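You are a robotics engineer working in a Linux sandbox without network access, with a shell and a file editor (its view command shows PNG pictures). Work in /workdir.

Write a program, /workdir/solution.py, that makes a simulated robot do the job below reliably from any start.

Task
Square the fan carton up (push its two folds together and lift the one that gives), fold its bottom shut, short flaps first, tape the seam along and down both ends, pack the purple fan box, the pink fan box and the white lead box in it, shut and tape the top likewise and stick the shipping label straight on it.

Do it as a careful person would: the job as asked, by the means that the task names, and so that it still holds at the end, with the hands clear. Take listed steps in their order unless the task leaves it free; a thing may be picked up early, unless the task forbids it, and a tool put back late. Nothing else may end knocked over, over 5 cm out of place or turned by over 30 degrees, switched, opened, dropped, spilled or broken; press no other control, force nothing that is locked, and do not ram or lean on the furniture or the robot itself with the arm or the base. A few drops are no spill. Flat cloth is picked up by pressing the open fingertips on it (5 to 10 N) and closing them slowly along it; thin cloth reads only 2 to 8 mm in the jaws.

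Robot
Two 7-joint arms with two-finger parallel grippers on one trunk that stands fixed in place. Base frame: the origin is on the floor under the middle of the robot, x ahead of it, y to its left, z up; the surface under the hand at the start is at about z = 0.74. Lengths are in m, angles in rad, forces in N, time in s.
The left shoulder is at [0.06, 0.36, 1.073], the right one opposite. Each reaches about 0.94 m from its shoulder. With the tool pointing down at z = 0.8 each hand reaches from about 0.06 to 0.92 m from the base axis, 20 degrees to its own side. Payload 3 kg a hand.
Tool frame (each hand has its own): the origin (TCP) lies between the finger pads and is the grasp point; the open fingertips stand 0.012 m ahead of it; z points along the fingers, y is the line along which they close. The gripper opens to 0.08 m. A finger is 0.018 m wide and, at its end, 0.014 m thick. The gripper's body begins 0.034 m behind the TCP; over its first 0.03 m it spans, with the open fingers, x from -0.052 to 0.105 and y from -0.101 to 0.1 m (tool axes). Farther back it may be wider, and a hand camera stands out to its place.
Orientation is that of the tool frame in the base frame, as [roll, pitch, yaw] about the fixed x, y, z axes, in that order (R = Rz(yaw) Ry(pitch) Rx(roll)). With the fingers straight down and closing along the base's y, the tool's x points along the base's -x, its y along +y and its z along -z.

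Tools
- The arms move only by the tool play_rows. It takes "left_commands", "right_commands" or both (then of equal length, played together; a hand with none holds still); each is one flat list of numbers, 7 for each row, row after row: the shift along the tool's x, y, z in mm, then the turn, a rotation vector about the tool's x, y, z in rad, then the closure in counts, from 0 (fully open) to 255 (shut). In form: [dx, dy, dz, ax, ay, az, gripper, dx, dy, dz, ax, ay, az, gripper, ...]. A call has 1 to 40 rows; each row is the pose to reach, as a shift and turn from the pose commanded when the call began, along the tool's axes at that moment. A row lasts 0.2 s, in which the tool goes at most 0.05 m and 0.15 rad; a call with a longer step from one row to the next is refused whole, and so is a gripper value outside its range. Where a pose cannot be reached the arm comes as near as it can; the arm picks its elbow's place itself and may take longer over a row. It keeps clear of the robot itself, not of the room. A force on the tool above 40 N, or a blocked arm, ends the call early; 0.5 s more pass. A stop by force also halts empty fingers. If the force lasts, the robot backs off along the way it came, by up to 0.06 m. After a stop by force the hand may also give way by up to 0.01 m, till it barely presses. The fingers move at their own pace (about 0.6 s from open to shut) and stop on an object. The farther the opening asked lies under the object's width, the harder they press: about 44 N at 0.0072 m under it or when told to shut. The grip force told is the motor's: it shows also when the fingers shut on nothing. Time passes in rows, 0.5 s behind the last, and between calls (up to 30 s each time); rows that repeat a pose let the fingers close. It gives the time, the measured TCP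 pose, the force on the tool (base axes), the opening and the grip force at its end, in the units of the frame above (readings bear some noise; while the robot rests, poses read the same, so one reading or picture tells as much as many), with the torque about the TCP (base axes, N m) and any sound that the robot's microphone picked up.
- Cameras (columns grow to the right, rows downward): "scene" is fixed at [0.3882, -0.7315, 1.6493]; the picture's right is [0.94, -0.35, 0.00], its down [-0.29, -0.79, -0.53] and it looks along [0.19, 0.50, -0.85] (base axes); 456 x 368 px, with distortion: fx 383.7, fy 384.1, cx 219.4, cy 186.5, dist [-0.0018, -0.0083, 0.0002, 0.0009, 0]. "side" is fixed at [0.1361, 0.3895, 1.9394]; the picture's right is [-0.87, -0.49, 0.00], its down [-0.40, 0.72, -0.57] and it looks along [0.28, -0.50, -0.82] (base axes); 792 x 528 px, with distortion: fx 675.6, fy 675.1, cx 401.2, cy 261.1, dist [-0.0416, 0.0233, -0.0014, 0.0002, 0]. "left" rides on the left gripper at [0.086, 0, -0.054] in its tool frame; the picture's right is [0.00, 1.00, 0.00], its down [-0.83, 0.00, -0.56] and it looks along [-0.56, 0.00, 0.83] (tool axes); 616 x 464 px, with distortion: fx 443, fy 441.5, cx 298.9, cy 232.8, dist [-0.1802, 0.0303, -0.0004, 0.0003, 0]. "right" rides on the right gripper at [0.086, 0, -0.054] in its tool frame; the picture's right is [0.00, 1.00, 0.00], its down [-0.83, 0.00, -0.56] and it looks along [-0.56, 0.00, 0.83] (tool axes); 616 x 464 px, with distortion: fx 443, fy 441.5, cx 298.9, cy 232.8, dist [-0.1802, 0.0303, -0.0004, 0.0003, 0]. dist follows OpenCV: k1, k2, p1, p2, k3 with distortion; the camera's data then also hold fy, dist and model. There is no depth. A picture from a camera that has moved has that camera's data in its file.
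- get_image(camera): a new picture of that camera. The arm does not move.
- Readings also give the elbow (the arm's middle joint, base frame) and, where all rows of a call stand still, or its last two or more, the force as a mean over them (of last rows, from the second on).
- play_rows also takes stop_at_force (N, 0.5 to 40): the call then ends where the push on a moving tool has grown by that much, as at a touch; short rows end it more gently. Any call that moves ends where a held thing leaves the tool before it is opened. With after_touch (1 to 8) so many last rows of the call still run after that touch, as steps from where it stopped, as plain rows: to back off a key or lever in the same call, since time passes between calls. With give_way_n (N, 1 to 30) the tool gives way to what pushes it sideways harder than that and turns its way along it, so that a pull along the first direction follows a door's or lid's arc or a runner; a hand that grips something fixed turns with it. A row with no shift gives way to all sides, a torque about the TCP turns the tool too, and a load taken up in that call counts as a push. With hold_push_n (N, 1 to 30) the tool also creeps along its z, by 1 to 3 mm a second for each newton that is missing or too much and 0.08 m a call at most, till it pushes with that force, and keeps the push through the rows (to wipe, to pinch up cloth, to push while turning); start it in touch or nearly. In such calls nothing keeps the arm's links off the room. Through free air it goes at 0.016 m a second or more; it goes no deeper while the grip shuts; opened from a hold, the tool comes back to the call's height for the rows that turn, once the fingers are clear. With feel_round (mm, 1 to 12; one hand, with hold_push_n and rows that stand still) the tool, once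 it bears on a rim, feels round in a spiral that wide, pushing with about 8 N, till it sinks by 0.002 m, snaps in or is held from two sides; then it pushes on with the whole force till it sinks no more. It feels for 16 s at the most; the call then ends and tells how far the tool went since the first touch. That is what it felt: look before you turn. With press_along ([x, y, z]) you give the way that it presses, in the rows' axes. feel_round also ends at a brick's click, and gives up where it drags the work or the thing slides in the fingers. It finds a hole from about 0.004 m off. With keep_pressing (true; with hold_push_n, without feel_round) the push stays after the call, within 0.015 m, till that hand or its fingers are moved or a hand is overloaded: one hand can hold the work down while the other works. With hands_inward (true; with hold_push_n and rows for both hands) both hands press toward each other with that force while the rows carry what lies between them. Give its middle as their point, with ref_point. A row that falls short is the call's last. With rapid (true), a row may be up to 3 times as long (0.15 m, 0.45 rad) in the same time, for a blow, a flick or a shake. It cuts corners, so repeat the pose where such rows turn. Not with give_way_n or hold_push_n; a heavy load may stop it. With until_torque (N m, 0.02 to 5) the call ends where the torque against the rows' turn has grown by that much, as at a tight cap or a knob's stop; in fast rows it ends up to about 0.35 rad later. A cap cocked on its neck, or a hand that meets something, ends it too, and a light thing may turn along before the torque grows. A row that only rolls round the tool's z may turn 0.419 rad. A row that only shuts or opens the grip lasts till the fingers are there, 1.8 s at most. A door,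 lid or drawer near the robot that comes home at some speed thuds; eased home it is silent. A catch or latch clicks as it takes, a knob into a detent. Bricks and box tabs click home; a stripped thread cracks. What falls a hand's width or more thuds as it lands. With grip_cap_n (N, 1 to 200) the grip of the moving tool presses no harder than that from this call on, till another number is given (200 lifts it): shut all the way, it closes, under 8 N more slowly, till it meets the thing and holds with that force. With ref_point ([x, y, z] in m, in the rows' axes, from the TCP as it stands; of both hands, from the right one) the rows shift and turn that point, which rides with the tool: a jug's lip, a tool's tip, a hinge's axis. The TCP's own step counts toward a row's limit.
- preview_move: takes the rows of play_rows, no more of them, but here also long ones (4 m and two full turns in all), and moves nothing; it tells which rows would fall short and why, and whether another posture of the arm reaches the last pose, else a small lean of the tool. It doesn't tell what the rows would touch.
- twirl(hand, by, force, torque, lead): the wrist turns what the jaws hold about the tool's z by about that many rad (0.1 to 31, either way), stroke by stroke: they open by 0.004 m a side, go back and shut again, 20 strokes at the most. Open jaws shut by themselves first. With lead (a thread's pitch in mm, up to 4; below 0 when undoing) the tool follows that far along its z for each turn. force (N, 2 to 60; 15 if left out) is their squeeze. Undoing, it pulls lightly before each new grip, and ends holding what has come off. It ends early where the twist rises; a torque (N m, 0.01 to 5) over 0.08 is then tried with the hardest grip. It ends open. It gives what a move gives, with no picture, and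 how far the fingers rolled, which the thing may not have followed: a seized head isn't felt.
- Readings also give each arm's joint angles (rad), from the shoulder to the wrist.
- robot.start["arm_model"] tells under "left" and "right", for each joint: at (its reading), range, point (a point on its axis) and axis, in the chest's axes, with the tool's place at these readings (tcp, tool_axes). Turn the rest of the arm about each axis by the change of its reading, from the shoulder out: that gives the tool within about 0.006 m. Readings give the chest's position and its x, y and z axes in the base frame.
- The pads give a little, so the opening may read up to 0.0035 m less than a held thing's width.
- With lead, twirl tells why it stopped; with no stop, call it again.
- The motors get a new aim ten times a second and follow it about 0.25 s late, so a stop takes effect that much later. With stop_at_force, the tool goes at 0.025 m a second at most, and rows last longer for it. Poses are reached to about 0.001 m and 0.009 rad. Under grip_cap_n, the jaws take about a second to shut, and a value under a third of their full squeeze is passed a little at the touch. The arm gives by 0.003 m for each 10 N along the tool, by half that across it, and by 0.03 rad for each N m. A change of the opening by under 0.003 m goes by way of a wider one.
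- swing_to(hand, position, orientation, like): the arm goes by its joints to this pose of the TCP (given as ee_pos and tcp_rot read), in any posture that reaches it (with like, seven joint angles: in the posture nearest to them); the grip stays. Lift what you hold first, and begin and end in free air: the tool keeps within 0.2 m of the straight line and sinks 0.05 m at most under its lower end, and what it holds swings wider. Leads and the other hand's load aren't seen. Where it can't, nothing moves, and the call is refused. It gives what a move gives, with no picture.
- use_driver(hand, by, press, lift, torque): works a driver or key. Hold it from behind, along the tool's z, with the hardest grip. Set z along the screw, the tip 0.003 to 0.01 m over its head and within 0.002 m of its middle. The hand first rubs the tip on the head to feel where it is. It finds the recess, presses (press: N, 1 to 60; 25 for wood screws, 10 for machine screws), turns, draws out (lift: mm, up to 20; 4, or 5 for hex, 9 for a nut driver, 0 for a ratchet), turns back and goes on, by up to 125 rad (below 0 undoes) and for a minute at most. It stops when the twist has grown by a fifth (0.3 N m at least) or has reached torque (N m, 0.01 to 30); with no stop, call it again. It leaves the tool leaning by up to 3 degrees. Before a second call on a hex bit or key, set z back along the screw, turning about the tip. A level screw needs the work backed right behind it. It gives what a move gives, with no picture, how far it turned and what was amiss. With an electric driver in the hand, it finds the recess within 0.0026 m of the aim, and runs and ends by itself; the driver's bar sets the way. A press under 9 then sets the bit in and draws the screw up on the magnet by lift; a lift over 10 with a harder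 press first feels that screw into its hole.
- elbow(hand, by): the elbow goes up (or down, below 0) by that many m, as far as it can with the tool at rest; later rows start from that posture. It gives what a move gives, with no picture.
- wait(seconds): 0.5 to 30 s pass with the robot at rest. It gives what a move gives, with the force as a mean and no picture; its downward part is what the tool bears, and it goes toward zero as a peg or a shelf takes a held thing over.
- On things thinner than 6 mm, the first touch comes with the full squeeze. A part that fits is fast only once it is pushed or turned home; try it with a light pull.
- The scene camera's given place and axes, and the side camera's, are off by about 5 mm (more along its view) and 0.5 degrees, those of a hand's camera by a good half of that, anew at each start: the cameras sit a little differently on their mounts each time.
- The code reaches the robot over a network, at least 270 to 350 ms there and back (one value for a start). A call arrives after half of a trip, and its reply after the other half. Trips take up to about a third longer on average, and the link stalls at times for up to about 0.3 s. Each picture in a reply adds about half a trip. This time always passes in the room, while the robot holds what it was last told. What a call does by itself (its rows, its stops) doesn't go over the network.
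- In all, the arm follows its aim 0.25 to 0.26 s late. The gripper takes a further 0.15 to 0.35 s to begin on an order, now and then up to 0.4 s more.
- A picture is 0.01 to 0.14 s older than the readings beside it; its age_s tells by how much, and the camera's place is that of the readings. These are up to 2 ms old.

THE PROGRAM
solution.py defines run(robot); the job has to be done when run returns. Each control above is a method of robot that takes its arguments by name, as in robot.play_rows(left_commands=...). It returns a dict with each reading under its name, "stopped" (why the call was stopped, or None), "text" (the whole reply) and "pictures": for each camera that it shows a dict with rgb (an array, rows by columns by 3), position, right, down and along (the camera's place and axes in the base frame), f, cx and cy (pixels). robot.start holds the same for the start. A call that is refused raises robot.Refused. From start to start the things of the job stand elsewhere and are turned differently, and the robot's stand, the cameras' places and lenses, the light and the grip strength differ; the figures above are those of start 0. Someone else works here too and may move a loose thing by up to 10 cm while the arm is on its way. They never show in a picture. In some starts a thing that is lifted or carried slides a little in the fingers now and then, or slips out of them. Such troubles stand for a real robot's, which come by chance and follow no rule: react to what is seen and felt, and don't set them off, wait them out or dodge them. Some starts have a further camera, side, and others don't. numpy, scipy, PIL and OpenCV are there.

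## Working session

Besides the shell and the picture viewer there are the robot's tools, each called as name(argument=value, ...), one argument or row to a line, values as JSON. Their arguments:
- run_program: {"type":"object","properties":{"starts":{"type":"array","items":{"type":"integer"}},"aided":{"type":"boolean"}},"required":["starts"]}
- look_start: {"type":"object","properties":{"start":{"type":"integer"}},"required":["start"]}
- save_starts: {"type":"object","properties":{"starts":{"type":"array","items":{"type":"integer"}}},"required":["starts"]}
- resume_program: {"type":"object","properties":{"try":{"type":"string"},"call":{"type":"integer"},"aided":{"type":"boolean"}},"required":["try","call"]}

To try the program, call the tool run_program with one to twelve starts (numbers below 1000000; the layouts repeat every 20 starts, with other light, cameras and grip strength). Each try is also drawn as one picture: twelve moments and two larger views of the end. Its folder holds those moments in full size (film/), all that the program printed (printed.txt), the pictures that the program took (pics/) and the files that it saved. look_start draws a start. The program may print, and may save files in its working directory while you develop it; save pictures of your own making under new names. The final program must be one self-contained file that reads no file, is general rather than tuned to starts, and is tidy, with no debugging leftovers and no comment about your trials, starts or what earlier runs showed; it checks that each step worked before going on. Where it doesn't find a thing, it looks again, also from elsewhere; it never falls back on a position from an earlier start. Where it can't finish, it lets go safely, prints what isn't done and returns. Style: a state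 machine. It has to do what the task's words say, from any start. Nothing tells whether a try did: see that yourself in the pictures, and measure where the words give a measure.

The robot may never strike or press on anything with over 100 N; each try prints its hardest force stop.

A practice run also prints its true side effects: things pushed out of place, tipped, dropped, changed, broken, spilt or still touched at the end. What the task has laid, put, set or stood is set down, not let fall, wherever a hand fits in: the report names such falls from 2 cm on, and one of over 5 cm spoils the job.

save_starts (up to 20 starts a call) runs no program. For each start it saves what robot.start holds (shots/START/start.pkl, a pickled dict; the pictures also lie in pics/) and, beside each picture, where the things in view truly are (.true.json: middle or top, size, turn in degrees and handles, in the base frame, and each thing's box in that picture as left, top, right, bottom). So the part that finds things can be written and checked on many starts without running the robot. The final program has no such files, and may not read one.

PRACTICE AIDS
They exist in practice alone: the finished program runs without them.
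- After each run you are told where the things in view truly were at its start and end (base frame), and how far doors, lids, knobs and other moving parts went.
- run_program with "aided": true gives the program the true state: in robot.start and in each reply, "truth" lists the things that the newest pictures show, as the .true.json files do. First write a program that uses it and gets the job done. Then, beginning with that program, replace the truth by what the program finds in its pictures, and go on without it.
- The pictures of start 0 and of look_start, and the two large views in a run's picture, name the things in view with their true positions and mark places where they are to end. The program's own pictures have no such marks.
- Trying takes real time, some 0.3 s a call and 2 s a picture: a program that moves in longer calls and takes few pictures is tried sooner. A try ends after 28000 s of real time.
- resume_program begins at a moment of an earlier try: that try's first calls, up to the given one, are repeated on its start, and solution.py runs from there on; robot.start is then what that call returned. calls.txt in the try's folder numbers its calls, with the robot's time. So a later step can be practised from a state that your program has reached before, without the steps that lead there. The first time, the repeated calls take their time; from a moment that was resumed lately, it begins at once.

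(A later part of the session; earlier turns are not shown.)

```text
check_box
find_box
pack
  pack failed: the white box is no longer within easy reach
check_box
find_box
pack
  pack failed: the white box is no longer within easy reach
check_box
find_box
pack
  pack failed: the white box is no longer within easy reach
check_box
find_box
pack
  pack failed: the white box is no longer within easy reach
check_box
find_box
pack
  pack failed: the white box is no longer within easy reach
check_box
find_box
pack
  pack failed: the white box is no longer within easy reach
check_box
find_box
Not done: pack the white box; shut and tape the top; stick the label on.

start 518: the program ran to its end; ended at 1253 s after 540 calls; force stops 1, the hardest at 40 N; side effects: none; picture: runs/070_start518/film.png
truly, at the start (base frame, m): fan carton middle [0.609, -0.168, 0.742], turned -99.0 degrees; purple fan box middle [0.529, 0.094, 0.778], turned -85.0 degrees; fan carton inside top [0.565, -0.161, 0.843], turned -99.0 degrees; pink fan box middle [0.525, 0.248, 0.778], turned 111.0 degrees; white lead box middle [0.631, 0.012, 0.76], turned -84.0 degrees; shipping label middle [0.759, 0.039, 0.815], turned -107.0 degrees; fan carton back wall middle [0.579, -0.365, 0.753], turned to 178.0 degrees (shut 90.0, open 0.0); red scrap tray middle [0.698, 0.375, 0.755], turned -90.0 degrees; fan carton back bottom flap middle [0.478, -0.35, 0.753], turned to 0.0 degrees (shut 90.0, open 0.0); fan carton right wall middle [0.576, -0.385, 0.745], turned to 2.0 degrees (shut 90.0, open 0.0); fan carton right bottom flap middle [0.479, -0.37, 0.745], turned to -0.0 degrees (shut 90.0, open 0.0); label feeder middle [0.784, 0.032, 0.777], turned -107.0 degrees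; new impeller middle [0.573, 0.415, 0.752], turned -90.0 degrees; fan carton back top flap middle [0.679, -0.381, 0.753], turned to 0.0 degrees (shut 90.0, open 0.0); fan carton right top flap middle [0.672, -0.4, 0.745], turned to -0.0 degrees (shut 90.0, open 0.0); fan carton left wall middle [0.612, -0.148, 0.749], turned to 2.0 degrees (shut 90.0, open 0.0)
truly, at the end (base frame, m): fan carton middle [0.507, -0.051, 0.792], turned 20.0 degrees; purple fan box middle [0.628, -0.114, 0.785], turned 20.0 degrees; fan carton inside top [0.542, -0.146, 0.748], turned 20.0 degrees; pink fan box middle [0.462, -0.176, 0.785], turned -159.0 degrees; white lead box middle [0.544, -0.145, 0.763], turned 22.0 degrees; shipping label middle [0.515, -0.105, 0.845], turned -70.0 degrees; fan carton back top flap middle [0.564, -0.193, 0.844], turned to 89.5 degrees (shut 90.0, open 0.0); fan carton front top flap middle [0.524, -0.099, 0.843], turned to 90.0 degrees (shut 90.0, open 0.0); fan carton left top flap middle [0.477, -0.169, 0.839], turned to 89.8 degrees (shut 90.0, open 0.0); fan carton right top flap middle [0.611, -0.122, 0.839], turned to 89.8 degrees (shut 90.0, open 0.0); fan carton back wall middle [0.582, -0.24, 0.792], turned to 91.6 degrees (shut 90.0, open 0.0); fan carton left wall middle [0.43, -0.188, 0.792], turned to 88.4 degrees (shut 90.0, open 0.0)
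truly, parts that move: fan carton back wall turns from 90 (shut) to 0 (open) degrees: 178 at the start, 45 to 178 on the way, 91.6 at the end; fan carton back bottom flap turns from 90 (shut) to 0 (open) degrees: 0 at the start, -17.8 to 90.2 on the way, 90 at the end; fan carton right wall turns from 90 (shut) to 0 (open) degrees: 2 at the start, 2 to 135 on the way, 88.4 at the end; fan carton right bottom flap turns from 90 (shut) to 0 (open) degrees: -0 at the start, -0 to 95.5 on the way, 89.8 at the end; fan carton back top flap turns from 90 (shut) to 0 (open) degrees: 0 at the start, -17.9 to 90.2 on the way, 89.5 at the end; fan carton right top flap turns from 90 (shut) to 0 (open) degrees: -0 at the start, -0 to 96.2 on the way, 89.8 at the end; fan carton left wall turns from 90 (shut) to 0 (open) degrees: 2 at the start, 2 to 135 on the way, 88.4 at the end; fan carton left top flap turns from 90 (shut) to 0 (open) degrees: 0 at the start, 0 to 95.5 on the way, 89.8 at the end
survey
make_room
stand_up
check_standing
square
fold_short
fold_long
fetch_gun
start_tape
run_tape
end_tape
return_gun
check_tape
turn_over
check_turned
pack
check_box
pack
check_box
pack
check_box
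square
fold_short
fold_long
fetch_gun
start_tape
run_tape
end_tape
return_gun
check_tape
face_feeder
label
  label failed: a move went wrong: stopped in row 1 (left hand): the force on the tool passed its limit at 40 N (the readings are from after the stop); the commanded pose is now the measured one
press_label
check_label
face_feeder
label
press_label
check_label
All done.

start 519: the program ran to its end; ended at 1281 s after 546 calls; force stops 0; side effects: none; picture: runs/070_start519/film.png
truly, at the start (base frame, m): fan carton middle [0.36, -0.174, 0.742], turned -97.0 degrees; purple fan box middle [0.347, 0.077, 0.778], turned -90.0 degrees; fan carton inside top [0.316, -0.168, 0.843], turned -97.0 degrees; pink fan box middle [0.322, 0.283, 0.778], turned -129.0 degrees; white lead box middle [0.365, 0.009, 0.76], turned -89.0 degrees; shipping label middle [0.548, 0.062, 0.815], turned -90.0 degrees; label feeder middle [0.574, 0.062, 0.777], turned -90.0 degrees; leaflet middle [0.718, -0.315, 0.873], turned -89.0 degrees; fan carton back top flap middle [0.437, -0.384, 0.753], turned to 0.0 degrees (shut 90.0, open 0.0); fan carton left top flap middle [0.459, -0.165, 0.749], turned to 0.0 degrees (shut 90.0, open 0.0); fan carton front top flap middle [0.461, -0.186, 0.742], turned to 0.0 degrees (shut 90.0, open 0.0); fan carton back wall middle [0.336, -0.372, 0.753], turned to 178.0 degrees (shut 90.0, open 0.0); fan carton left wall middle [0.363, -0.154, 0.749], turned to 2.0 degrees (shut 90.0, open 0.0); red scrap tray middle [0.498, 0.375, 0.755], turned -90.0 degrees
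truly, at the end (base frame, m): fan carton middle [0.406, -0.068, 0.792], turned 0.0 degrees; purple fan box middle [0.498, -0.165, 0.785], turned -177.0 degrees; fan carton inside top [0.405, -0.169, 0.748], turned 0.0 degrees; pink fan box middle [0.321, -0.173, 0.785], turned -179.0 degrees; white lead box middle [0.409, -0.167, 0.763], turned 1.0 degrees; shipping label middle [0.399, -0.119, 0.845], turned -91.0 degrees; fan carton back top flap middle [0.411, -0.221, 0.843], turned to 89.6 degrees (shut 90.0, open 0.0); fan carton front top flap middle [0.406, -0.118, 0.843], turned to 90.1 degrees (shut 90.0, open 0.0); fan carton left top flap middle [0.337, -0.168, 0.839], turned to 89.8 degrees (shut 90.0, open 0.0); fan carton right top flap middle [0.479, -0.171, 0.839], turned to 89.8 degrees (shut 90.0, open 0.0); fan carton back wall middle [0.41, -0.271, 0.792], turned to 91.7 degrees (shut 90.0, open 0.0); fan carton left wall middle [0.286, -0.169, 0.792], turned to 88.3 degrees (shut 90.0, open 0.0)
truly, parts that move: fan carton back top flap turns from 90 (shut) to 0 (open) degrees: 0 at the start, -16.1 to 90.2 on the way, 89.6 at the end; fan carton left top flap turns from 90 (shut) to 0 (open) degrees: 0 at the start, 0 to 96.2 on the way, 89.8 at the end; fan carton front top flap turns from 90 (shut) to 0 (open) degrees: 0 at the start, -1.7 to 90.2 on the way, 90.1 at the end; fan carton back wall turns from 90 (shut) to 0 (open) degrees: 178 at the start, 45 to 178 on the way, 91.7 at the end; fan carton left wall turns from 90 (shut) to 0 (open) degrees: 2 at the start, 2 to 135 on the way, 88.3 at the end; fan carton back bottom flap turns from 90 (shut) to 0 (open) degrees: 0 at the start, -19.7 to 90.2 on the way, 90 at the end; fan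 carton right top flap turns from 90 (shut) to 0 (open) degrees: -0 at the start, -0.4 to 95.4 on the way, 89.8 at the end; fan carton right wall turns from 90 (shut) to 0 (open) degrees: 2 at the start, 2 to 135 on the way, 88.3 at the end
survey
make_room
stand_up
check_standing
square
fold_short
fold_long
fetch_gun
start_tape
run_tape
end_tape
return_gun
check_tape
turn_over
check_turned
pack
check_box
pack
check_box
pack
check_box
square
fold_short
fold_long
fetch_gun
start_tape
run_tape
end_tape
return_gun
check_tape
face_feeder
label
press_label
check_label
All done.

start 520: the program ran to its end; ended at 1178 s after 484 calls; force stops 0; side effects: none; picture: runs/070_start520/film.png
truly, at the start (base frame, m): fan carton middle [0.548, -0.27, 0.742], turned -90.0 degrees; purple fan box middle [0.485, -0.012, 0.778], turned -90.0 degrees; fan carton inside top [0.503, -0.27, 0.843], turned -90.0 degrees; pink fan box middle [0.553, 0.087, 0.778], turned 94.0 degrees; white lead box middle [0.498, -0.091, 0.76], turned -89.0 degrees; shipping label middle [0.668, -0.04, 0.815], turned -90.0 degrees; label feeder middle [0.694, -0.04, 0.777], turned -90.0 degrees; fan carton left bottom flap middle [0.451, -0.25, 0.749], turned to 0.0 degrees (shut 90.0, open 0.0); fan carton front bottom flap middle [0.447, -0.27, 0.742], turned to 0.0 degrees (shut 90.0, open 0.0); fan carton left wall middle [0.548, -0.25, 0.749], turned to 2.0 degrees (shut 90.0, open 0.0); fan carton back bottom flap middle [0.447, -0.47, 0.753], turned to 0.0 degrees (shut 90.0, open 0.0); fan carton back wall middle [0.548, -0.47, 0.753], turned to 178.0 degrees (shut 90.0, open 0.0); fan carton right bottom flap middle [0.451, -0.49, 0.745], turned to -0.0 degrees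 (shut 90.0, open 0.0); fan carton right wall middle [0.548, -0.49, 0.745], turned to 2.0 degrees (shut 90.0, open 0.0); red scrap tray middle [0.648, 0.275, 0.755], turned -90.0 degrees; fan carton left top flap middle [0.645, -0.25, 0.749], turned to 0.0 degrees (shut 90.0, open 0.0)
truly, at the end (base frame, m): fan carton middle [0.503, -0.17, 0.792], turned 15.0 degrees; purple fan box middle [0.617, -0.242, 0.785], turned 17.0 degrees; fan carton inside top [0.53, -0.268, 0.748], turned 15.0 degrees; pink fan box middle [0.446, -0.292, 0.785], turned 17.0 degrees; white lead box middle [0.533, -0.265, 0.765], turned 17.0 degrees; shipping label middle [0.512, -0.225, 0.845], turned -75.0 degrees; fan carton back top flap middle [0.549, -0.316, 0.843], turned to 89.7 degrees (shut 90.0, open 0.0); fan carton left top flap middle [0.464, -0.285, 0.839], turned to 89.8 degrees (shut 90.0, open 0.0); fan carton right top flap middle [0.602, -0.25, 0.839], turned to 89.8 degrees (shut 90.0, open 0.0); fan carton front top flap middle [0.517, -0.219, 0.843], turned to 90.1 degrees (shut 90.0, open 0.0); fan carton back wall middle [0.563, -0.365, 0.792], turned to 91.7 degrees (shut 90.0, open 0.0); fan carton left wall middle [0.416, -0.3, 0.792], turned to 88.3 degrees (shut 90.0, open 0.0)
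truly, parts that move: fan carton left bottom flap turns from 90 (shut) to 0 (open) degrees: 0 at the start, 0 to 96.6 on the way, 89.8 at the end; fan carton front bottom flap turns from 90 (shut) to 0 (open) degrees: 0 at the start, -0.2 to 90.2 on the way, 90 at the end; fan carton left wall turns from 90 (shut) to 0 (open) degrees: 2 at the start, 2 to 135 on the way, 88.3 at the end; fan carton back bottom flap turns from 90 (shut) to 0 (open) degrees: 0 at the start, -16.3 to 90.2 on the way, 90 at the end; fan carton back wall turns from 90 (shut) to 0 (open) degrees: 178 at the start, 45 to 178 on the way, 91.7 at the end; fan carton right bottom flap turns from 90 (shut) to 0 (open) degrees: -0 at the start, -0 to 95.5 on the way, 89.8 at the end; fan carton right wall turns from 90 (shut) to 0 (open) degrees: 2 at the start, 2 to 135 on the way, 88.3 at the end; fan carton left top flap turns from 90 (shut) to 0 (open) degrees: 0 at the start, -0.5 to 95.2 on the way, 89.8 at the end
survey
make_room
stand_up
check_standing
square
fold_short
fold_long
fetch_gun
start_tape
run_tape
end_tape
return_gun
check_tape
turn_over
check_turned
pack
check_box
pack
check_box
pack
check_box
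square
fold_short
fold_long
fetch_gun
start_tape
run_tape
end_tape
return_gun
check_tape
face_feeder
label
press_label
check_label
All done.

start 522: the program ran to its end; ended at 1181 s after 506 calls; force stops 0; side effects: none; picture: runs/070_start522/film.png
truly, at the start (base frame, m): fan carton middle [0.561, -0.196, 0.742], turned -98.0 degrees; purple fan box middle [0.531, 0.086, 0.778], turned -91.0 degrees; fan carton inside top [0.517, -0.19, 0.843], turned -98.0 degrees; pink fan box middle [0.546, 0.26, 0.778], turned 10.0 degrees; white lead box middle [0.593, 0.004, 0.76], turned -83.0 degrees; shipping label middle [0.721, 0.049, 0.815], turned -94.0 degrees; fan carton back wall middle [0.533, -0.394, 0.753], turned to 178.0 degrees (shut 90.0, open 0.0); fan carton back top flap middle [0.633, -0.408, 0.753], turned to 0.0 degrees (shut 90.0, open 0.0); fan carton right wall middle [0.53, -0.414, 0.745], turned to 2.0 degrees (shut 90.0, open 0.0); fan carton back bottom flap middle [0.432, -0.38, 0.753], turned to 0.0 degrees (shut 90.0, open 0.0); fan carton right top flap middle [0.626, -0.428, 0.745], turned to -0.0 degrees (shut 90.0, open 0.0); fan carton left wall middle [0.564, -0.176, 0.749], turned to 2.0 degrees (shut 90.0, open 0.0); fan carton right bottom flap middle [0.433, -0.4, 0.745], turned to -0.0 degrees (shut 90.0, open 0.0); fan carton left top flap middle [0.66, -0.19, 0.749], turned to 0.0 degrees (shut 90.0, open 0.0); fan carton front top flap middle [0.661, -0.21, 0.742], turned to 0.0 degrees (shut 90.0, open 0.0); fan carton left bottom flap middle [0.467, -0.162, 0.749], turned to 0.0 degrees (shut 90.0, open 0.0)
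truly, at the end (base frame, m): fan carton middle [0.507, -0.052, 0.792], turned 20.0 degrees; purple fan box middle [0.626, -0.114, 0.785], turned 21.0 degrees; fan carton inside top [0.541, -0.148, 0.748], turned 20.0 degrees; pink fan box middle [0.46, -0.172, 0.785], turned 18.0 degrees; white lead box middle [0.543, -0.144, 0.765], turned 22.0 degrees; shipping label middle [0.522, -0.103, 0.845], turned -69.0 degrees; fan carton back top flap middle [0.564, -0.194, 0.843], turned to 89.6 degrees (shut 90.0, open 0.0); fan carton front top flap middle [0.524, -0.1, 0.843], turned to 90.0 degrees (shut 90.0, open 0.0); fan carton left top flap middle [0.476, -0.169, 0.839], turned to 89.8 degrees (shut 90.0, open 0.0); fan carton right top flap middle [0.611, -0.124, 0.839], turned to 89.8 degrees (shut 90.0, open 0.0); fan carton back wall middle [0.581, -0.241, 0.792], turned to 91.8 degrees (shut 90.0, open 0.0); fan carton left wall middle [0.429, -0.188, 0.792], turned to 88.2 degrees (shut 90.0, open 0.0)
truly, parts that move: fan carton back wall turns from 90 (shut) to 0 (open) degrees: 178 at the start, 45 to 178 on the way, 91.8 at the end; fan carton back top flap turns from 90 (shut) to 0 (open) degrees: 0 at the start, -17.9 to 90.2 on the way, 89.6 at the end; fan carton right wall turns from 90 (shut) to 0 (open) degrees: 2 at the start, 2 to 135 on the way, 88.2 at the end; fan carton back bottom flap turns from 90 (shut) to 0 (open) degrees: 0 at the start, -18.3 to 90.2 on the way, 90 at the end; fan carton right top flap turns from 90 (shut) to 0 (open) degrees: -0 at the start, -0 to 96 on the way, 89.8 at the end; fan carton left wall turns from 90 (shut) to 0 (open) degrees: 2 at the start, 2 to 135 on the way, 88.2 at the end; fan carton right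 bottom flap turns from 90 (shut) to 0 (open) degrees: -0 at the start, -0 to 95.1 on the way, 89.8 at the end; fan carton left top flap turns from 90 (shut) to 0 (open) degrees: 0 at the start, 0 to 95.1 on the way, 89.8 at the end
survey
make_room
stand_up
check_standing
square
fold_short
fold_long
fetch_gun
start_tape
run_tape
end_tape
return_gun
check_tape
turn_over
check_turned
pack
check_box
pack
check_box
pack
check_box
square
fold_short
fold_long
fetch_gun
start_tape
run_tape
end_tape
return_gun
check_tape
face_feeder
label
press_label
check_label
All done.

start 523: the program ran to its end; ended at 1193 s after 497 calls; force stops 0; side effects: none; picture: runs/070_start523/film.png
truly, at the start (base frame, m): fan carton middle [0.481, -0.304, 0.742], turned -78.0 degrees; purple fan box middle [0.434, -0.041, 0.778], turned -99.0 degrees; fan carton inside top [0.438, -0.314, 0.843], turned -78.0 degrees; pink fan box middle [0.426, 0.122, 0.778], turned -111.0 degrees; white lead box middle [0.53, -0.129, 0.76], turned 94.0 degrees; shipping label middle [0.602, -0.013, 0.815], turned -91.0 degrees; fan carton left wall middle [0.477, -0.285, 0.749], turned to 2.0 degrees (shut 90.0, open 0.0); fan carton left bottom flap middle [0.382, -0.306, 0.749], turned to 0.0 degrees (shut 90.0, open 0.0); fan carton left top flap middle [0.572, -0.264, 0.749], turned to 0.0 degrees (shut 90.0, open 0.0); fan carton front bottom flap middle [0.382, -0.326, 0.742], turned to 0.0 degrees (shut 90.0, open 0.0); fan carton front top flap middle [0.58, -0.283, 0.742], turned to 0.0 degrees (shut 90.0, open 0.0); fan carton back wall middle [0.524, -0.5, 0.753], turned to 178.0 degrees (shut 90.0, open 0.0); fan carton back bottom flap middle [0.425, -0.521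, 0.753], turned to 0.0 degrees (shut 90.0, open 0.0); fan carton back top flap middle [0.623, -0.478, 0.753], turned to 0.0 degrees (shut 90.0, open 0.0)
truly, at the end (base frame, m): fan carton middle [0.458, -0.268, 0.792], turned 0.0 degrees; purple fan box middle [0.549, -0.366, 0.786], turned 0.0 degrees; fan carton inside top [0.457, -0.37, 0.748], turned 0.0 degrees; pink fan box middle [0.371, -0.367, 0.786], turned -180.0 degrees; white lead box middle [0.512, -0.145, 0.76], turned 93.0 degrees; shipping label middle [0.602, -0.013, 0.815], turned -91.0 degrees; fan carton back top flap middle [0.459, -0.472, 0.894], turned to -0.4 degrees (shut 90.0, open 0.0); new impeller middle [0.473, 0.315, 0.752], turned -90.0 degrees; fan carton right top flap middle [0.581, -0.37, 0.89], turned to 0.0 degrees (shut 90.0, open 0.0); fan carton left top flap middle [0.337, -0.369, 0.89], turned to -0.0 degrees (shut 90.0, open 0.0); fan carton back wall middle [0.459, -0.472, 0.793], turned to 90.9 degrees (shut 90.0, open 0.0); red scrap tray middle [0.598, 0.275, 0.755], turned -90.0 degrees; red tape gun middle [0.511, -0.678, 0.769], turned -5.0 degrees; neck fan body middle [0.572, 0.485, 0.769], turned -90.0 degrees; fan carton front top flap middle [0.458, -0.267, 0.894], turned to -0.4 degrees (shut 90.0, open 0.0)
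truly, parts that move: fan carton left wall turns from 90 (shut) to 0 (open) degrees: 2 at the start, 2 to 135 on the way, 89.1 at the end; fan carton left bottom flap turns from 90 (shut) to 0 (open) degrees: 0 at the start, 0 to 95.4 on the way, 89.8 at the end; fan carton left top flap turns from 90 (shut) to 0 (open) degrees: 0 at the start, 0 to 0 on the way, -0 at the end; fan carton front bottom flap turns from 90 (shut) to 0 (open) degrees: 0 at the start, 0 to 90.2 on the way, 89.9 at the end; fan carton front top flap turns from 90 (shut) to 0 (open) degrees: 0 at the start, -0.4 to 1.7 on the way, -0.4 at the end; fan carton back wall turns from 90 (shut) to 0 (open) degrees: 178 at the start, 45 to 178 on the way, 90.9 at the end; fan carton back bottom flap turns from 90 (shut) to 0 (open) degrees: 0 at the start, -17.9 to 90.2 on the way, 89.8 at the end; fan carton back top flap turns from 90 (shut) to 0 (open) degrees: 0 at the start, -0.5 to 6.5 on the way, -0.4 at the end
survey
make_room
stand_up
check_standing
square
fold_short
fold_long
fetch_gun
start_tape
run_tape
end_tape
return_gun
check_tape
turn_over
check_turned
pack
check_box
pack
check_box
pack
free_box
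find_box
pack
  pack failed: the white box is no longer within easy reach
check_box
find_box
pack
  pack failed: the white box is no longer within easy reach
check_box
find_box
pack
  pack failed: the white box is no longer within easy reach
check_box
find_box
pack
  pack failed: the white box is no longer within easy reach
check_box
find_box
pack
  pack failed: the white box is no longer within easy reach
check_box
find_box
pack
  pack failed: the white box is no longer within easy reach
check_box
find_box
pack
  pack failed: the white box is no longer within easy reach
check_box
find_box
Not done: pack the white box; shut and tape the top; stick the label on.

start 530: the program ran to its end; ended at 1256 s after 547 calls; force stops 0; side effects: none; picture: runs/070_start530/film.png
truly, at the start (base frame, m): fan carton middle [0.502, -0.131, 0.742], turned -81.0 degrees; purple fan box middle [0.471, 0.17, 0.778], turned -99.0 degrees; fan carton inside top [0.458, -0.138, 0.843], turned -81.0 degrees; pink fan box middle [0.513, 0.273, 0.778], turned -79.0 degrees; white lead box middle [0.578, 0.066, 0.76], turned -109.0 degrees; shipping label middle [0.693, 0.102, 0.815], turned -78.0 degrees; leaflet middle [0.845, -0.263, 0.873], turned -91.0 degrees; red scrap tray middle [0.648, 0.425, 0.755], turned -90.0 degrees; fan carton back top flap middle [0.633, -0.313, 0.753], turned to 0.0 degrees (shut 90.0, open 0.0); fan carton left top flap middle [0.596, -0.096, 0.749], turned to 0.0 degrees (shut 90.0, open 0.0); fan carton front top flap middle [0.602, -0.116, 0.742], turned to 0.0 degrees (shut 90.0, open 0.0); label feeder middle [0.719, 0.107, 0.777], turned -78.0 degrees; new impeller middle [0.523, 0.465, 0.752], turned -90.0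 degrees; fan carton back wall middle [0.532, -0.329, 0.753], turned to 178.0 degrees (shut 90.0, open 0.0); fan carton left wall middle [0.499, -0.111, 0.749], turned to 2.0 degrees (shut 90.0, open 0.0); fan carton back bottom flap middle [0.432, -0.344, 0.753], turned to 0.0 degrees (shut 90.0, open 0.0)
truly, at the end (base frame, m): fan carton middle [0.489, -0.052, 0.792], turned 22.0 degrees; purple fan box middle [0.611, -0.109, 0.785], turned -155.0 degrees; fan carton inside top [0.526, -0.147, 0.748], turned 22.0 degrees; pink fan box middle [0.446, -0.176, 0.785], turned 20.0 degrees; white lead box middle [0.528, -0.143, 0.763], turned 23.0 degrees; shipping label middle [0.506, -0.106, 0.845], turned -68.0 degrees; fan carton front top flap middle [0.507, -0.099, 0.843], turned to 90.1 degrees (shut 90.0, open 0.0); fan carton back top flap middle [0.55, -0.192, 0.843], turned to 89.6 degrees (shut 90.0, open 0.0); fan carton left top flap middle [0.462, -0.17, 0.839], turned to 89.9 degrees (shut 90.0, open 0.0); fan carton right top flap middle [0.596, -0.121, 0.839], turned to 89.9 degrees (shut 90.0, open 0.0); fan carton back wall middle [0.569, -0.239, 0.792], turned to 91.8 degrees (shut 90.0, open 0.0); fan carton left wall middle [0.415, -0.19, 0.792], turned to 88.2 degrees (shut 90.0, open 0.0)
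truly, parts that move: fan carton back top flap turns from 90 (shut) to 0 (open) degrees: 0 at the start, -17.5 to 90.2 on the way, 89.6 at the end; fan carton left top flap turns from 90 (shut) to 0 (open) degrees: 0 at the start, 0 to 94.9 on the way, 89.9 at the end; fan carton front top flap turns from 90 (shut) to 0 (open) degrees: 0 at the start, -1.1 to 90.2 on the way, 90.1 at the end; fan carton back wall turns from 90 (shut) to 0 (open) degrees: 178 at the start, 45 to 178 on the way, 91.8 at the end; fan carton left wall turns from 90 (shut) to 0 (open) degrees: 2 at the start, 2 to 135 on the way, 88.2 at the end; fan carton back bottom flap turns from 90 (shut) to 0 (open) degrees: 0 at the start, -18.4 to 90.2 on the way, 90 at the end; fan carton right bottom flap turns from 90 (shut) to 0 (open) degrees: -0 at the start, -0 to 94.9 on the way, 89.8 at the end; fan carton right wall turns from 90 (shut) to 0 (open) degrees: 2 at the start, 2 to 135 on the way, 88.2 at the end
survey
make_room
stand_up
check_standing
square
fold_short
fold_long
fetch_gun
start_tape
run_tape
end_tape
return_gun
check_tape
turn_over
check_turned
pack
check_box
pack
check_box
pack
check_box
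square
fold_short
fold_long
fetch_gun
  fetch_gun failed: a move went wrong: stopped in row 10 (right hand): the held thing left the tool; the commanded pose is now the measured one
recover_gun
check_tape
fetch_gun
start_tape
run_tape
end_tape
return_gun
check_tape
face_feeder
label
press_label
check_label
All done.
```

```bash
cd /workdir && sed -n 695,850p job.py; grep -n "def strain" -A22 core.py
```

```text
    # ----- packing -----

    def packing(self, name, place, flip, camera):
        """The stages of putting a box in the carton, across it, with the camera to the left (-1) or right (1).

        The hand only fits in the middle. From there a fan box is shoved towards its end: by rolling the open hand,
        then with shut fingers behind it, and at last by opening them.
        """
        c, towards = self.carton, BOX_END[name]
        length, width, height = BOXES[name]
        grip = height - (0.022 if towards else 0.011)
        hold = (min(0.02, length / 5), 0, TIP)
        floor, tallest = CARD / 2 - WALL, BOXES['pink'][2]
        pick = pose(lying(place)[:3, 3] + Z * grip, axes(-Z, heading(place[2] + flip)), hold)

        def carried(along, up):
            return pose(c.point(along * towards, 0, up), axes(-Z, camera * c.side), hold)

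        def inside(along, up, roll, pad=0):
            """The fingertips, or the pad this far behind their middle, over the boxes' tops; the wrist rolled back."""
            turn = rotation(np.cross(c.end, Z), towards * roll) @ leaning(-camera * c.side, 10, camera * c.side)
            behind = -towards * np.sign(turn[:, 1] @ c.end) * pad
            return pose(c.point(along * towards, 0, floor + tallest + up), turn, (0, behind, TIP))

        over, rest = carried(0, FLAP + 0.025 + grip), floor + max(grip, tallest - 0.043)
        stages = dict(reach=[pick @ pose((0.07, 0, -0.25)), shifted(pick, Z * 0.055)],
                      pick=[pick],
                      carry=[shifted(pick, Z * (over[2, 3] - pick[2, 3])), over],
                      lower=[carried(0, rest + 0.02)])
        if towards:
            pad = width / 2 + 0.005
            stages.update(shove=[inside(-pad, -0.016, 0, pad), inside(0.011, -0.013, 19, pad), inside(0.007, 0.012, 17, pad),
                                 inside(0, 0.014, 0)],
                          behind=[inside(-0.019, 0.008, -10)],
                          push=[inside(-0.019, -0.016, -10), inside(0.011, -0.016, 0)],
                          leave=[inside(0, -0.010, 0), carried(0, floor + tallest + 0.03), over])
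        else:
            stages.update(leave=[over])
        return stages

    def finger_room(self, place, along=0, leeway=0.02):
        """How far tall things are to either side of the next box at this place, about so far along it."""
        tall = self.footprints('label', *(name for name in self.to_pack[1:] if BOX_END[name]))
        ahead, aside = (tall - place[:2]).dot(lying(place)[:2, :2]).T
        return np.maximum(abs(aside), abs(ahead - along) - leeway - FINGER_WIDTH / 2 + FINGER_ROOM).min()

    def take_box(self, hand, grip, width, on_table=None):
        """Grip the next box in this pose; `on_table` is the pose for setting it down, if that is another."""
        self.hands.move(**{hand: grip}, speed=0.025, stop_at_force=8)
        require(norm(step_between(self.hands.aim[hand], grip)[0]) < 0.007, 'the fingers met something')
        self.hands.grip(**{hand: 0}, squeeze=BOX_SQUEEZE)
        require(self.hands.holds(hand, width), 'the %s box was missed' % self.to_pack[0])
        self.put_down = partial(self.lower_box, hand, grip if on_table is None else on_table, width)

    def lower_box(self, hand, grip, width):
        """Set the box down on the table; or, if it has slipped out, note where the hand last had it."""
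        hands, way_down = self.hands, {hand: [shifted(grip, Z * up) for up in (0.23, 0.04)]}
        hands.wait(1)
        if hands.holds(hand, width):
            hands.retreat(hand)
            hands.prepare(**way_down)
            hands.move(**way_down, speed=0.1)
            hands.touch(3, **{hand: -Z * 0.05})
        else:
            self.eyes.places[self.to_pack[0]][:2] = hands.aim[hand][:2, 3]

    def pack(self):
        hands, eyes, name = self.hands, self.eyes, self.to_pack[0]
        width = BOXES[name][1]

        def path_of(place, flip, camera):
            require(self.packers(self.carton, name) or not packers, 'the %s box is no longer within easy reach' % name)
            require(self.finger_room(place) > FINGER_ROOM - 0.004, 'no room beside the %s box' % name)
            return chain(self.packing(name, place, flip, camera))

        if not self.packers(self.carton, name) or max(eyes.flap_leans) > 5:
            self.carry_carton(self.packing_place(), WIDE_OPEN)      # which also straightens its flaps
        if eyes.tipped[name]:
            return self.right_box
        if self.finger_room(eyes.places[name]) < FINGER_ROOM:
            return self.free_box
        packers = self.packers(self.carton, name)
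        ways = product(packers or HANDS, (0, 180), (-1, 1))
        hand, flip, camera = min(ways, key=lambda way: hands.strain(way[0], path_of(eyes.places[name], *way[1:])))
        hands.park(other(hand))
        hands.opening[hand] = width + 0.02
        self.close_in(name, lambda place: {hand: path_of(place, flip, camera)})
        require(not eyes.tipped[name], 'the %s box lies on its side' % name)
        stages = {key: {hand: stage} for key, stage in self.packing(name, eyes.places[name], flip, camera).items()}
        self.take_box(hand, *stages['pick'][hand], width)
        hands.move(**stages['carry'], speed=0.15)
        require(not hands.move(**stages['lower'], speed=0.025, stop_at_force=8), 'the %s box does not go in' % name)
        hands.touch(3, **{hand: -Z * (0.028 if BOX_END[name] else 0.022)})
        self.put_down = None
        hands.grip(**{hand: width + 0.01})
        if BOX_END[name]:
            hands.move(**stages['shove'], speed=0.03, spin=0.3)
            hands.grip(**{hand: 0})
            hands.move(**stages['behind'], speed=0.04, dwell=2)
            require(not hands.touch(4, **{hand: -Z * 0.024}), 'the %s box was not shoved aside' % name)
            hands.move(**stages['push'], speed=0.03, spin=0.3)
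            hands.grip(**{hand: 0.04})
            hands.grip(**{hand: 0.072})
            hands.grip(**{hand: 0.03})
        hands.move(**stages['leave'], speed=0.1)
        return self.check_box

    def check_box(self):
        name = self.to_pack[0]
        self.find_carton(self.carton)
        if not self.eyes.inside(self.carton, name, BOX_END[name]):
            return self.find_box
        self.to_pack.pop(0)
        self.to_do.pop(0)
        return self.pack if self.to_pack else self.square

    def find_box(self):
        """Look for a box that did not get into the carton, round where the hand last had it."""
        eyes, (name, *others) = self.eyes, self.to_pack
        eyes.lost.add(name)
        self.hands.park('right')
        eyes.search('left', eyes.places[name], name)
        for neighbour in ('label', *others):
            eyes.spot(neighbour, eyes.latest, eyes.places[neighbour], 0.13, 40, 0.85)
        return self.pack

    def free_box(self):
        """Draw a box away from its neighbours, by whichever part of it the fingers have room at."""
        hands, eyes, name = self.hands, self.eyes, self.to_pack[0]
        length, width, height = BOXES[name]
        enough, shifts = FINGER_ROOM + 0.015, [heading(angle) * far for angle in range(0, 360, 15) for far in (0.01, 0.025, 0.04)]

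        def drawing(place, flip):
            along = max(np.linspace(-0.46, 0.46, 21) * length, key=lambda x: (min(self.finger_room(place, x, 0), enough), -abs(x)))
            shift = max(shifts, key=lambda by: (min(self.finger_room(place + by), enough), -norm(by)))
            grip = pose(placed((along, 0, 0.75 * height), lying(place)), axes(-Z, heading(place[2] + flip)), (0, 0, TIP))
            return [grip @ pose((0.07, 0, -0.25)), shifted(grip, Z * 0.08), grip, shifted(grip, shift + Z * 0.002)]

        hand, flip = min(product(HANDS, (0, 180)), key=lambda way: hands.strain(way[0], drawing(eyes.places[name], way[1])))
        hands.park(other(hand))
        hands.opening[hand] = width + 0.012
        *_, grip, drawn = self.close_in(name, lambda place: {hand: drawing(place, flip)})[hand]
        self.take_box(hand, grip, width)
        self.put_down = None    # it stays on the table
        hands.move(**{hand: drawn}, speed=0.025, stop_at_force=8)
        hands.grip(**{hand: width + 0.012})
        hands.shift(**{hand: Z * 0.08})
        return self.find_box

    def right_box(self):
        """Stand a fan box up again: the left hand holds it aslant in the air, and the right one takes it by its top."""
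        hands, eyes, name = self.hands, self.eyes, self.to_pack[0]
        _, width, height = BOXES[name]
        give = pose((0.025, 0, width / 2 - 0.016), leaning(X, 10, -X), (0, 0, TIP))     # from the middle of the lying box,
        take = pose((-0.025, 0, height / 2 - 0.022), leaning(-X, 10, -X), (0, 0, TIP))  # and of the standing one
        meeting = (max(eyes.edge + 0.12, 0.44), max(self.carton.middle[1] + 0.24, 0), TABLE + 0.3)
368:    def strain(self, hand, path):
369-        """How hard a path is for one arm while the other is parked."""
370-        rows = self.round_trips({hand: path})[hand]
371-        return self.arms[hand].best_posture(rows, [np.array([[*PARKED[other(hand)], 0.1]])] * len(rows))[1]
372-
373-    def park(self, hand):
374-        self.prepare(**{hand: [pose(PARKED[hand], axes(-Z, -X), WRIST)]})
375-
376-    def go_home(self, *hands):
377-        self.move(**{hand: self.at_home(hand, self.aim[hand][:3, :3]) for hand in hands})
378-
379-    def retreat(self, *hands):
380-        """Back off, rise and go home, as far as each can be done; where no straight way leads home, swing there."""
381-        with suppress(Trouble):
382-            self.shift(**{hand: Z * 0.01 - self.aim[hand][:3, 2] * 0.03 for hand in hands}, speed=0.05)
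383-        with suppress(Trouble):
384-            self.shift(**{hand: Z * np.clip(SAFE_HEIGHT - self.aim[hand][2, 3], 0.001, 0.25) for hand in hands}, speed=0.1)
385-        try:
386-            self.go_home(*hands)
387-        except Trouble:
388-            for hand in hands:
389-                goal = self.at_home(hand, axes(-Z, -X))
390-                self.swing(hand, goal, self.plan(**{hand: [goal]})[hand][1])
```

```bash
cd /workdir && grep -n "def close_in" -A28 job.py; grep -n "def footprints" -A14 job.py; grep -n "def spot" -A22 eyes.py; grep -ln "easy reach" runs/*/printed.txt; grep -l "easy reach" bak/*.py
```

```text
152:    def close_in(self, name, paths_of, clear_of=()):
153-        """Bring hands to a thing, looking on the way whether it is still there.
154-
155-        `paths_of(place)` gives each hand's path: where it looks from, where it waits close by, and what follows.
156-        """
157-        hands, eyes = self.hands, self.eyes
158-        doubted, confirmed = np.full(3, np.inf), False
159-        for _ in range(6):
160-            last = eyes.places[name]
161-            paths = paths_of(last)
162-            hands.prepare(clear_of, **paths)
163-            if not eyes.spot(name, eyes.shoot(*paths), last, 0.13, 40, 0.8) and not confirmed:
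164-                eyes.search(list(paths)[-1], last, name)
165-                confirmed = alike(eyes.places[name], last, 0.008, 3)
166-            elif alike(eyes.places[name], last, 0.025, 8):
167-                paths = paths_of(eyes.places[name])
168-                hands.move(**{hand: path[1] for hand, path in paths.items()}, speed=0.15)
169-                if eyes.unmoved(name, eyes.shoot(*paths)) or alike(eyes.places[name], doubted, 0.004, 2):
170-                    return paths
171-                doubted, confirmed = eyes.places[name], False
172-                hands.move(**{hand: path[0] for hand, path in paths.items()})
173-        raise Trouble('cannot get to: %s' % name)
174-
175-    def make_room(self):
176-        """Shift the gun, if it leaves the hand no room beside the flat carton's right fold."""
177-        places = self.eyes.places
178-        out, along = (self.footprints('gun') - places['flat'][:2]).dot(lying(places['flat'])[:2, :2]).T
179-        shift = (np.interp(abs(along), [0.11, 0.12, 0.16, 0.17], [0.031, 0.012, 0.012, -1]) + FLAT_HALF - out).max()
180-        if shift > 0.003:
101:    def footprints(self, *names):
102-        """Points round these things, or else round all that stands on the table beside the carton."""
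103-        return np.vstack([rim_points(BULK[name], self.eyes.places[name]) for name in names or ('gun', 'label', *self.to_pack)])
104-
105-    def places_along(self, rim, direction, corner, nearest, wished, farthest, leftmost=-0.12):
106-        """Places for the carton in a row from the middle to the right, at an x that suits the table."""
107-        x = np.clip(wished, self.eyes.edge + nearest, self.eyes.edge + farthest)
108-        return [Carton(x, y, direction(x, y), corner, rim) for y in np.arange(leftmost, -0.42, -0.005)]
109-
110-    def station(self, rim):
111-        """A free place where both arms can fold and tape. The seam points at the right shoulder, or past it."""
112-        others, shoulder = self.footprints(), self.hands.arms['right'].shoulder
113-
114-        def direction(x, y):
115-            way = shoulder[:2] - (x, y)
42:    def spot(self, name, pictures, guess, reach, sweep, least=0.62):
43-        """Tells whether the pictures show the thing round the guess, and notes its place."""
44-        fits = [(*SHAPES[name].find(pictures, guess, reach, sweep), False)]
45-        if name in self.lost and name in TIPPED_SHAPES:
46-            fits.append((*TIPPED_SHAPES[name].find(pictures, guess, reach, sweep), True))
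47-        place, sureness, tipped = max(fits, key=lambda fit: fit[1])
48-        if sureness > max(least, 0.78 * (name == 'white')):
49-            self.places[name], self.tipped[name] = place, tipped
50-            return True
51-        return False
52-
53-    def survey(self):
54-        """Find the table's edge and everything that the job needs."""
55-        self.places.clear()
56-        for ahead, aside, height in ((0.53, 0, 0.72), (0.62, 0.07, 0.62), (0.46, -0.07, 0.66)):
57-            pictures = self.look(left=watching(np.array([ahead, aside + 0.14, TABLE]), -X, height, 10),
58-                                 right=watching(np.array([ahead, aside - 0.42, TABLE]), -X, height, 10))
59-            aslant = self.look(left=watching(np.array([ahead + 0.03, 0.10, TABLE]), heading(100), 0.55, 22),
60-                               right=watching(np.array([ahead + 0.05, -0.32, TABLE]), heading(265), 0.55, 20))
61-            self.edge = self.edge or table_edge(pictures)
62-            for views, (name, ((x, y, direction), reach, sweep)) in product((pictures, aslant), WHERE_TO_LOOK.items()):
63-                if self.edge and name not in self.places:
64-                    self.spot(name, views, (self.edge + x, y, direction), reach, sweep)
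runs/051_start106/printed.txt
runs/057_start306/printed.txt
runs/067_start510/printed.txt
runs/070_start517/printed.txt
runs/070_start523/printed.txt
bak/job_051.py
bak/job_052.py
bak/job_055.py
bak/job_057.py
bak/job_060.py
bak/job_067.py
bak/job_070.py
bak/solution_057.py
bak/solution_060.py
bak/solution_067.py
bak/solution_070.py
```

```bash
cd /workdir && grep -n "def packers" -B1 -A50 job.py | sed -n 1,75p; grep -n "def carry_carton" -A42 job.py; sed -n 36,100p job.py
```

```text
130-
131:    def packers(self, carton, name):
132-        """The hands that can pick this box up beside the carton and reach into it."""
133-        place = self.eyes.places[name]
134-        if carton.room(rim_points([block(0.08, 0.204, 0), block(0.26, 0.03, 0)], place)) < 0.015:
135-            return []
136-        return [hand for hand in HANDS if all(norm(p[:2] - self.hands.arms[hand].shoulder[:2]) < 0.77 for p in (place, carton.middle))]
137-
138-    def packing_place(self):
139-        """A free place in line with the table, from which as many of the next boxes as can be are packed."""
140-        c, tall = self.carton, self.footprints('label', *(name for name in self.to_pack if BOX_END[name]))
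141-        others = self.footprints() if self.to_pack else np.vstack([self.footprints(), self.label_way()])
142-
143-        def merit(goal):
144-            if c.rim == goal.rim:
145-                room = min(c.towards(goal, share).room(tall) for share in (0.3, 0.5, 0.7))
146-            else:
147-                room = goal.room(tall, CLAMP_ROOM)
148-            return min(goal.room(others), room + 0.018, 0.03), *[bool(self.packers(goal, name)) for name in self.to_pack]
149-
150-        return max(self.places_along(RIM_UPRIGHT, lambda x, y: 180, 90, 0.13, 0.46, 0.21), key=merit)
151-
152-    def close_in(self, name, paths_of, clear_of=()):
153-        """Bring hands to a thing, looking on the way whether it is still there.
154-
155-        `paths_of(place)` gives each hand's path: where it looks from, where it waits close by, and what follows.
156-        """
157-        hands, eyes = self.hands, self.eyes
158-        doubted, confirmed = np.full(3, np.inf), False
159-        for _ in range(6):
160-            last = eyes.places[name]
161-            paths = paths_of(last)
162-            hands.prepare(clear_of, **paths)
163-            if not eyes.spot(name, eyes.shoot(*paths), last, 0.13, 40, 0.8) and not confirmed:
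164-                eyes.search(list(paths)[-1], last, name)
165-                confirmed = alike(eyes.places[name], last, 0.008, 3)
166-            elif alike(eyes.places[name], last, 0.025, 8):
167-                paths = paths_of(eyes.places[name])
168-                hands.move(**{hand: path[1] for hand, path in paths.items()}, speed=0.15)
169-                if eyes.unmoved(name, eyes.shoot(*paths)) or alike(eyes.places[name], doubted, 0.004, 2):
170-                    return paths
171-                doubted, confirmed = eyes.places[name], False
172-                hands.move(**{hand: path[0] for hand, path in paths.items()})
173-        raise Trouble('cannot get to: %s' % name)
174-
175-    def make_room(self):
176-        """Shift the gun, if it leaves the hand no room beside the flat carton's right fold."""
177-        places = self.eyes.places
178-        out, along = (self.footprints('gun') - places['flat'][:2]).dot(lying(places['flat'])[:2, :2]).T
179-        shift = (np.interp(abs(along), [0.11, 0.12, 0.16, 0.17], [0.031, 0.012, 0.012, -1]) + FLAT_HALF - out).max()
180-        if shift > 0.003:
181-            self.take_gun()
285:    def carry_carton(self, goal, opening=0.05):
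286-        """Pinch both long flaps of the open carton, and set it down square at another place."""
287-        hands, start = self.hands, self.carton
288-        nearer = np.interp(goal.middle[0], [0.5, 0.64], [0, 0.02])
289-
290-        def pinches(share, lift):
291-            c = start.towards(goal, share)
292-            return [pose(c.point(along, across, LONG_HINGE + FLAP - 0.025 + lift), axes(-Z, c.end), (0, 0, TIP))
293-                    for along, across in ((nearer - 0.088, -HALF_WIDTH), (nearer + 0.088, HALF_WIDTH))]
294-
295-        way = [pinches(share, 0.01) for share in np.linspace(0, 1, 7)]
296-        hands.opening.update(left=opening, right=opening)
297-        hands.prepare(**together([pinches(0, 0.05), pinches(0, 0)], way, [pinches(1, 0)]))
298-        hands.move(*pinches(0, 0), speed=0.1)
299-        hands.grip(left=0, right=0)
300-        require(all(hands.holds(hand, CARD) for hand in HANDS), 'the flaps were missed')
301-        self.put_down = self.lower_carton
302-        hands.move(**together(way), speed=0.08, spin=0.35, dwell=3)
303-        hands.move(*pinches(1, 0), speed=0.04)
304-        self.put_down, self.carton = None, goal
305-        hands.grip(left=0.04, right=0.04)
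306-        hands.shift(left=Z * 0.04, right=Z * 0.04)
307-        self.find_carton(goal)
308-
309-    def square(self):
310-        goal = self.station(self.carton.rim)
311-        for _ in range(3):
312-            self.carry_carton(goal)
313-            if abs(self.carton.corner - 90) < 3:
314-                break
315-        require(abs(self.carton.corner - 90) < 6, 'the carton is not square')
316-        self.to_do = [step for step in self.to_do if step != SQUARING]
317-        return self.fold_short
318-
319-    # ----- folding -----
320-
321-    def fold_short(self):
322-        """The left hand pokes one short flap in; the right one rakes the other in, and ends holding both down."""
323-        hands, c = self.hands, self.carton
324-        end = -c.end if wrap(c.direction - bearing(hands.arms['right'].shoulder - c.middle)) > 11.5 else c.end
325-
326-        def poking(angle, away=0):
327-            """The hand lies over the carton's corner, its narrow side up."""


def together(*stages):
    """Paths for both hands, from lists of (left, right) poses."""
    return dict(zip(HANDS, map(list, zip(*[pair for stage in stages for pair in stage]))))


def fingertip_on(point, normal, turn, half_span=FINGER_THICKNESS):
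    """The pose in which the fingertips just touch a plane, right over a point of it."""
    standoff = FINGER_WIDTH / 2 * abs(normal @ turn[:, 0]) + half_span * abs(normal @ turn[:, 1])
    return pose(point + normal * standoff, turn, at=(0, 0, TIP))


def flap_face(hinge, inward, angle, radius):
    """A point on the outer face of a flap that is folded in by `angle`, and that face's normal."""
    normal = sin(angle) * Z - cos(angle) * inward
    return hinge + radius * (sin(angle) * inward + cos(angle) * Z) + normal * CARD / 2, normal


def raking(hinge, inward, angle, radius, turn):
    """An open, upright hand that straddles a flap, with the edge of its outer pad on it."""
    outer = -np.sign(turn[:, 1] @ inward) * WIDE_OPEN / 2
    return pose(flap_face(hinge, inward, angle, radius)[0], turn, at=(0, outer, TIP))


def clamping(middle, direction, roll, pitch, up, gap):
    """Open fingertips on both long walls, rolled about the line between them, the wrists raised by `pitch`."""
    across, poses = heading(direction + 90), []
    for sign in (-1, 1):
        flat = pose(middle + Z * up + sign * across * (OUTER_WIDTH + gap), rotation(across, roll) @ axes(-sign * across, -Z), (0, 0, TIP))
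        edge = flat[:3, 3] + flat[:3, 2] * TIP + Z * FINGER_WIDTH / 2
        poses.append(turned(flat, np.cross(sign * across, Z), pitch, edge))
    return poses


def require(condition, complaint):
    if not condition:
        raise Trouble(complaint)


class Job:
    """Each state is a method that does one step, checks it, and returns the next state."""

    def __init__(self, robot):
        self.hands = Hands(robot)
        self.eyes = Eyes(robot, self.hands)
        self.to_do = [SQUARING, 'shut and tape the bottom', *('pack the %s box' % name for name in BOXES),
                      'shut and tape the top', 'stick the label on']
        self.to_pack = list(BOXES)
        self.carton = None
        self.gun_grip, self.handle_widths, self.end_lean, self.weight = GUN_GRIP, None, None, None
        self.holding_down = False   # whether the left hand keeps the flaps shut
        self.put_down = None        # how to be rid of what the hands carry

    # ----- finding things and room -----

    def survey(self):
        self.eyes.survey()
        return self.make_room

    def find_carton(self, guess, flaps=OPEN):
        found, _ = self.eyes.carton(guess, flaps)
        require(found, 'the carton is not standing as it should')
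        self.carton = found
```

```bash
cd /workdir && for s in 517 523; do echo == $s; cut -c1-90 runs/070_start$s/calls.txt | tail -30; ls runs/070_start$s/pics/*.png | tail -12 | xargs -n1 basename | tr '\n' ' '; done; cat mont.py
```

```text
== 517
446 1028.0 s play_rows
447 1028.3 s get_image
448 1031.8 s play_rows
449 1033.5 s swing_to
450 1036.3 s play_rows
451 1038.0 s play_rows
452 1039.7 s swing_to
453 1043.6 s play_rows
454 1043.9 s get_image
455 1046.1 s play_rows
456 1047.8 s play_rows
457 1048.8 s play_rows
458 1053.1 s play_rows
459 1055.1 s play_rows
460 1057.9 s swing_to
461 1060.0 s swing_to
462 1063.0 s play_rows
463 1063.4 s get_image
464 1063.9 s get_image
465 1066.3 s play_rows
466 1068.8 s swing_to
467 1070.9 s play_rows
468 1073.6 s play_rows
469 1075.6 s swing_to
470 1078.5 s play_rows
471 1078.8 s get_image
472 1080.9 s play_rows
473 1082.6 s play_rows
474 1083.7 s play_rows
475 1086.3 s play_rows
461_right.png 470_left.png 471_right.png 478_left.png 486_right.png 495_left.png 496_right.png 503_left.png 511_right.png 520_left.png 521_right.png 528_left.png == 523
468 1132.8 s play_rows
469 1133.2 s get_image
470 1137.2 s play_rows
471 1138.8 s swing_to
472 1141.7 s play_rows
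473 1143.2 s play_rows
474 1145.0 s swing_to
475 1148.8 s play_rows
476 1149.2 s get_image
477 1151.4 s play_rows
478 1153.1 s play_rows
479 1154.2 s play_rows
480 1157.5 s play_rows
481 1158.6 s play_rows
482 1161.8 s swing_to
483 1164.0 s swing_to
484 1167.7 s play_rows
485 1168.0 s get_image
486 1168.5 s get_image
487 1170.6 s play_rows
488 1173.7 s swing_to
489 1175.6 s play_rows
490 1178.9 s play_rows
491 1180.7 s swing_to
492 1184.2 s play_rows
493 1184.7 s get_image
494 1186.7 s play_rows
495 1188.3 s play_rows
496 1189.4 s play_rows
497 1192.7 s play_rows
482_right.png 491_left.png 493_right.png 500_left.png 507_right.png 516_left.png 517_right.png 525_left.png 532_right.png 541_left.png 542_right.png 550_left.png #!/usr/bin/env python3
"""mont.py out cols width files..."""
import sys,cv2,numpy as np,os
out,cols,w=sys.argv[1],int(sys.argv[2]),int(sys.argv[3]); ims=[]
if os.path.exists('/workdir/v/'+out+'.jpg'): os.remove('/workdir/v/'+out+'.jpg')
for f in sys.argv[4:]:
    if not os.path.exists(f.split('@')[0].rstrip('~')): continue
    crop=None
    if '@' in f: f,c=f.split('@'); crop=list(map(int,c.split(',')))
    im=cv2.imread(f.rstrip('~'))
    if f.endswith('~'): im=im[::-1,::-1].copy()
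    if crop: im=im[crop[1]:crop[3],crop[0]:crop[2]]
    im=cv2.resize(im,(w,int(im.shape[0]*w/im.shape[1])),interpolation=cv2.INTER_AREA if w<im.shape[1] else cv2.INTER_CUBIC)
    cv2.putText(im,os.path.basename(f)[:-4],(3,14),0,0.5,(0,255,255),1); ims.append(im)
h=max(i.shape[0] for i in ims); ims=[np.vstack([i,np.zeros((h-i.shape[0],w,3),np.uint8)]) for i in ims]
while len(ims)%cols: ims.append(np.zeros_like(ims[0]))
cv2.imwrite('/workdir/v/'+out+'.jpg',np.vstack([np.hstack(ims[i:i+cols]) for i in range(0,len(ims),cols)]),[1,92])
```

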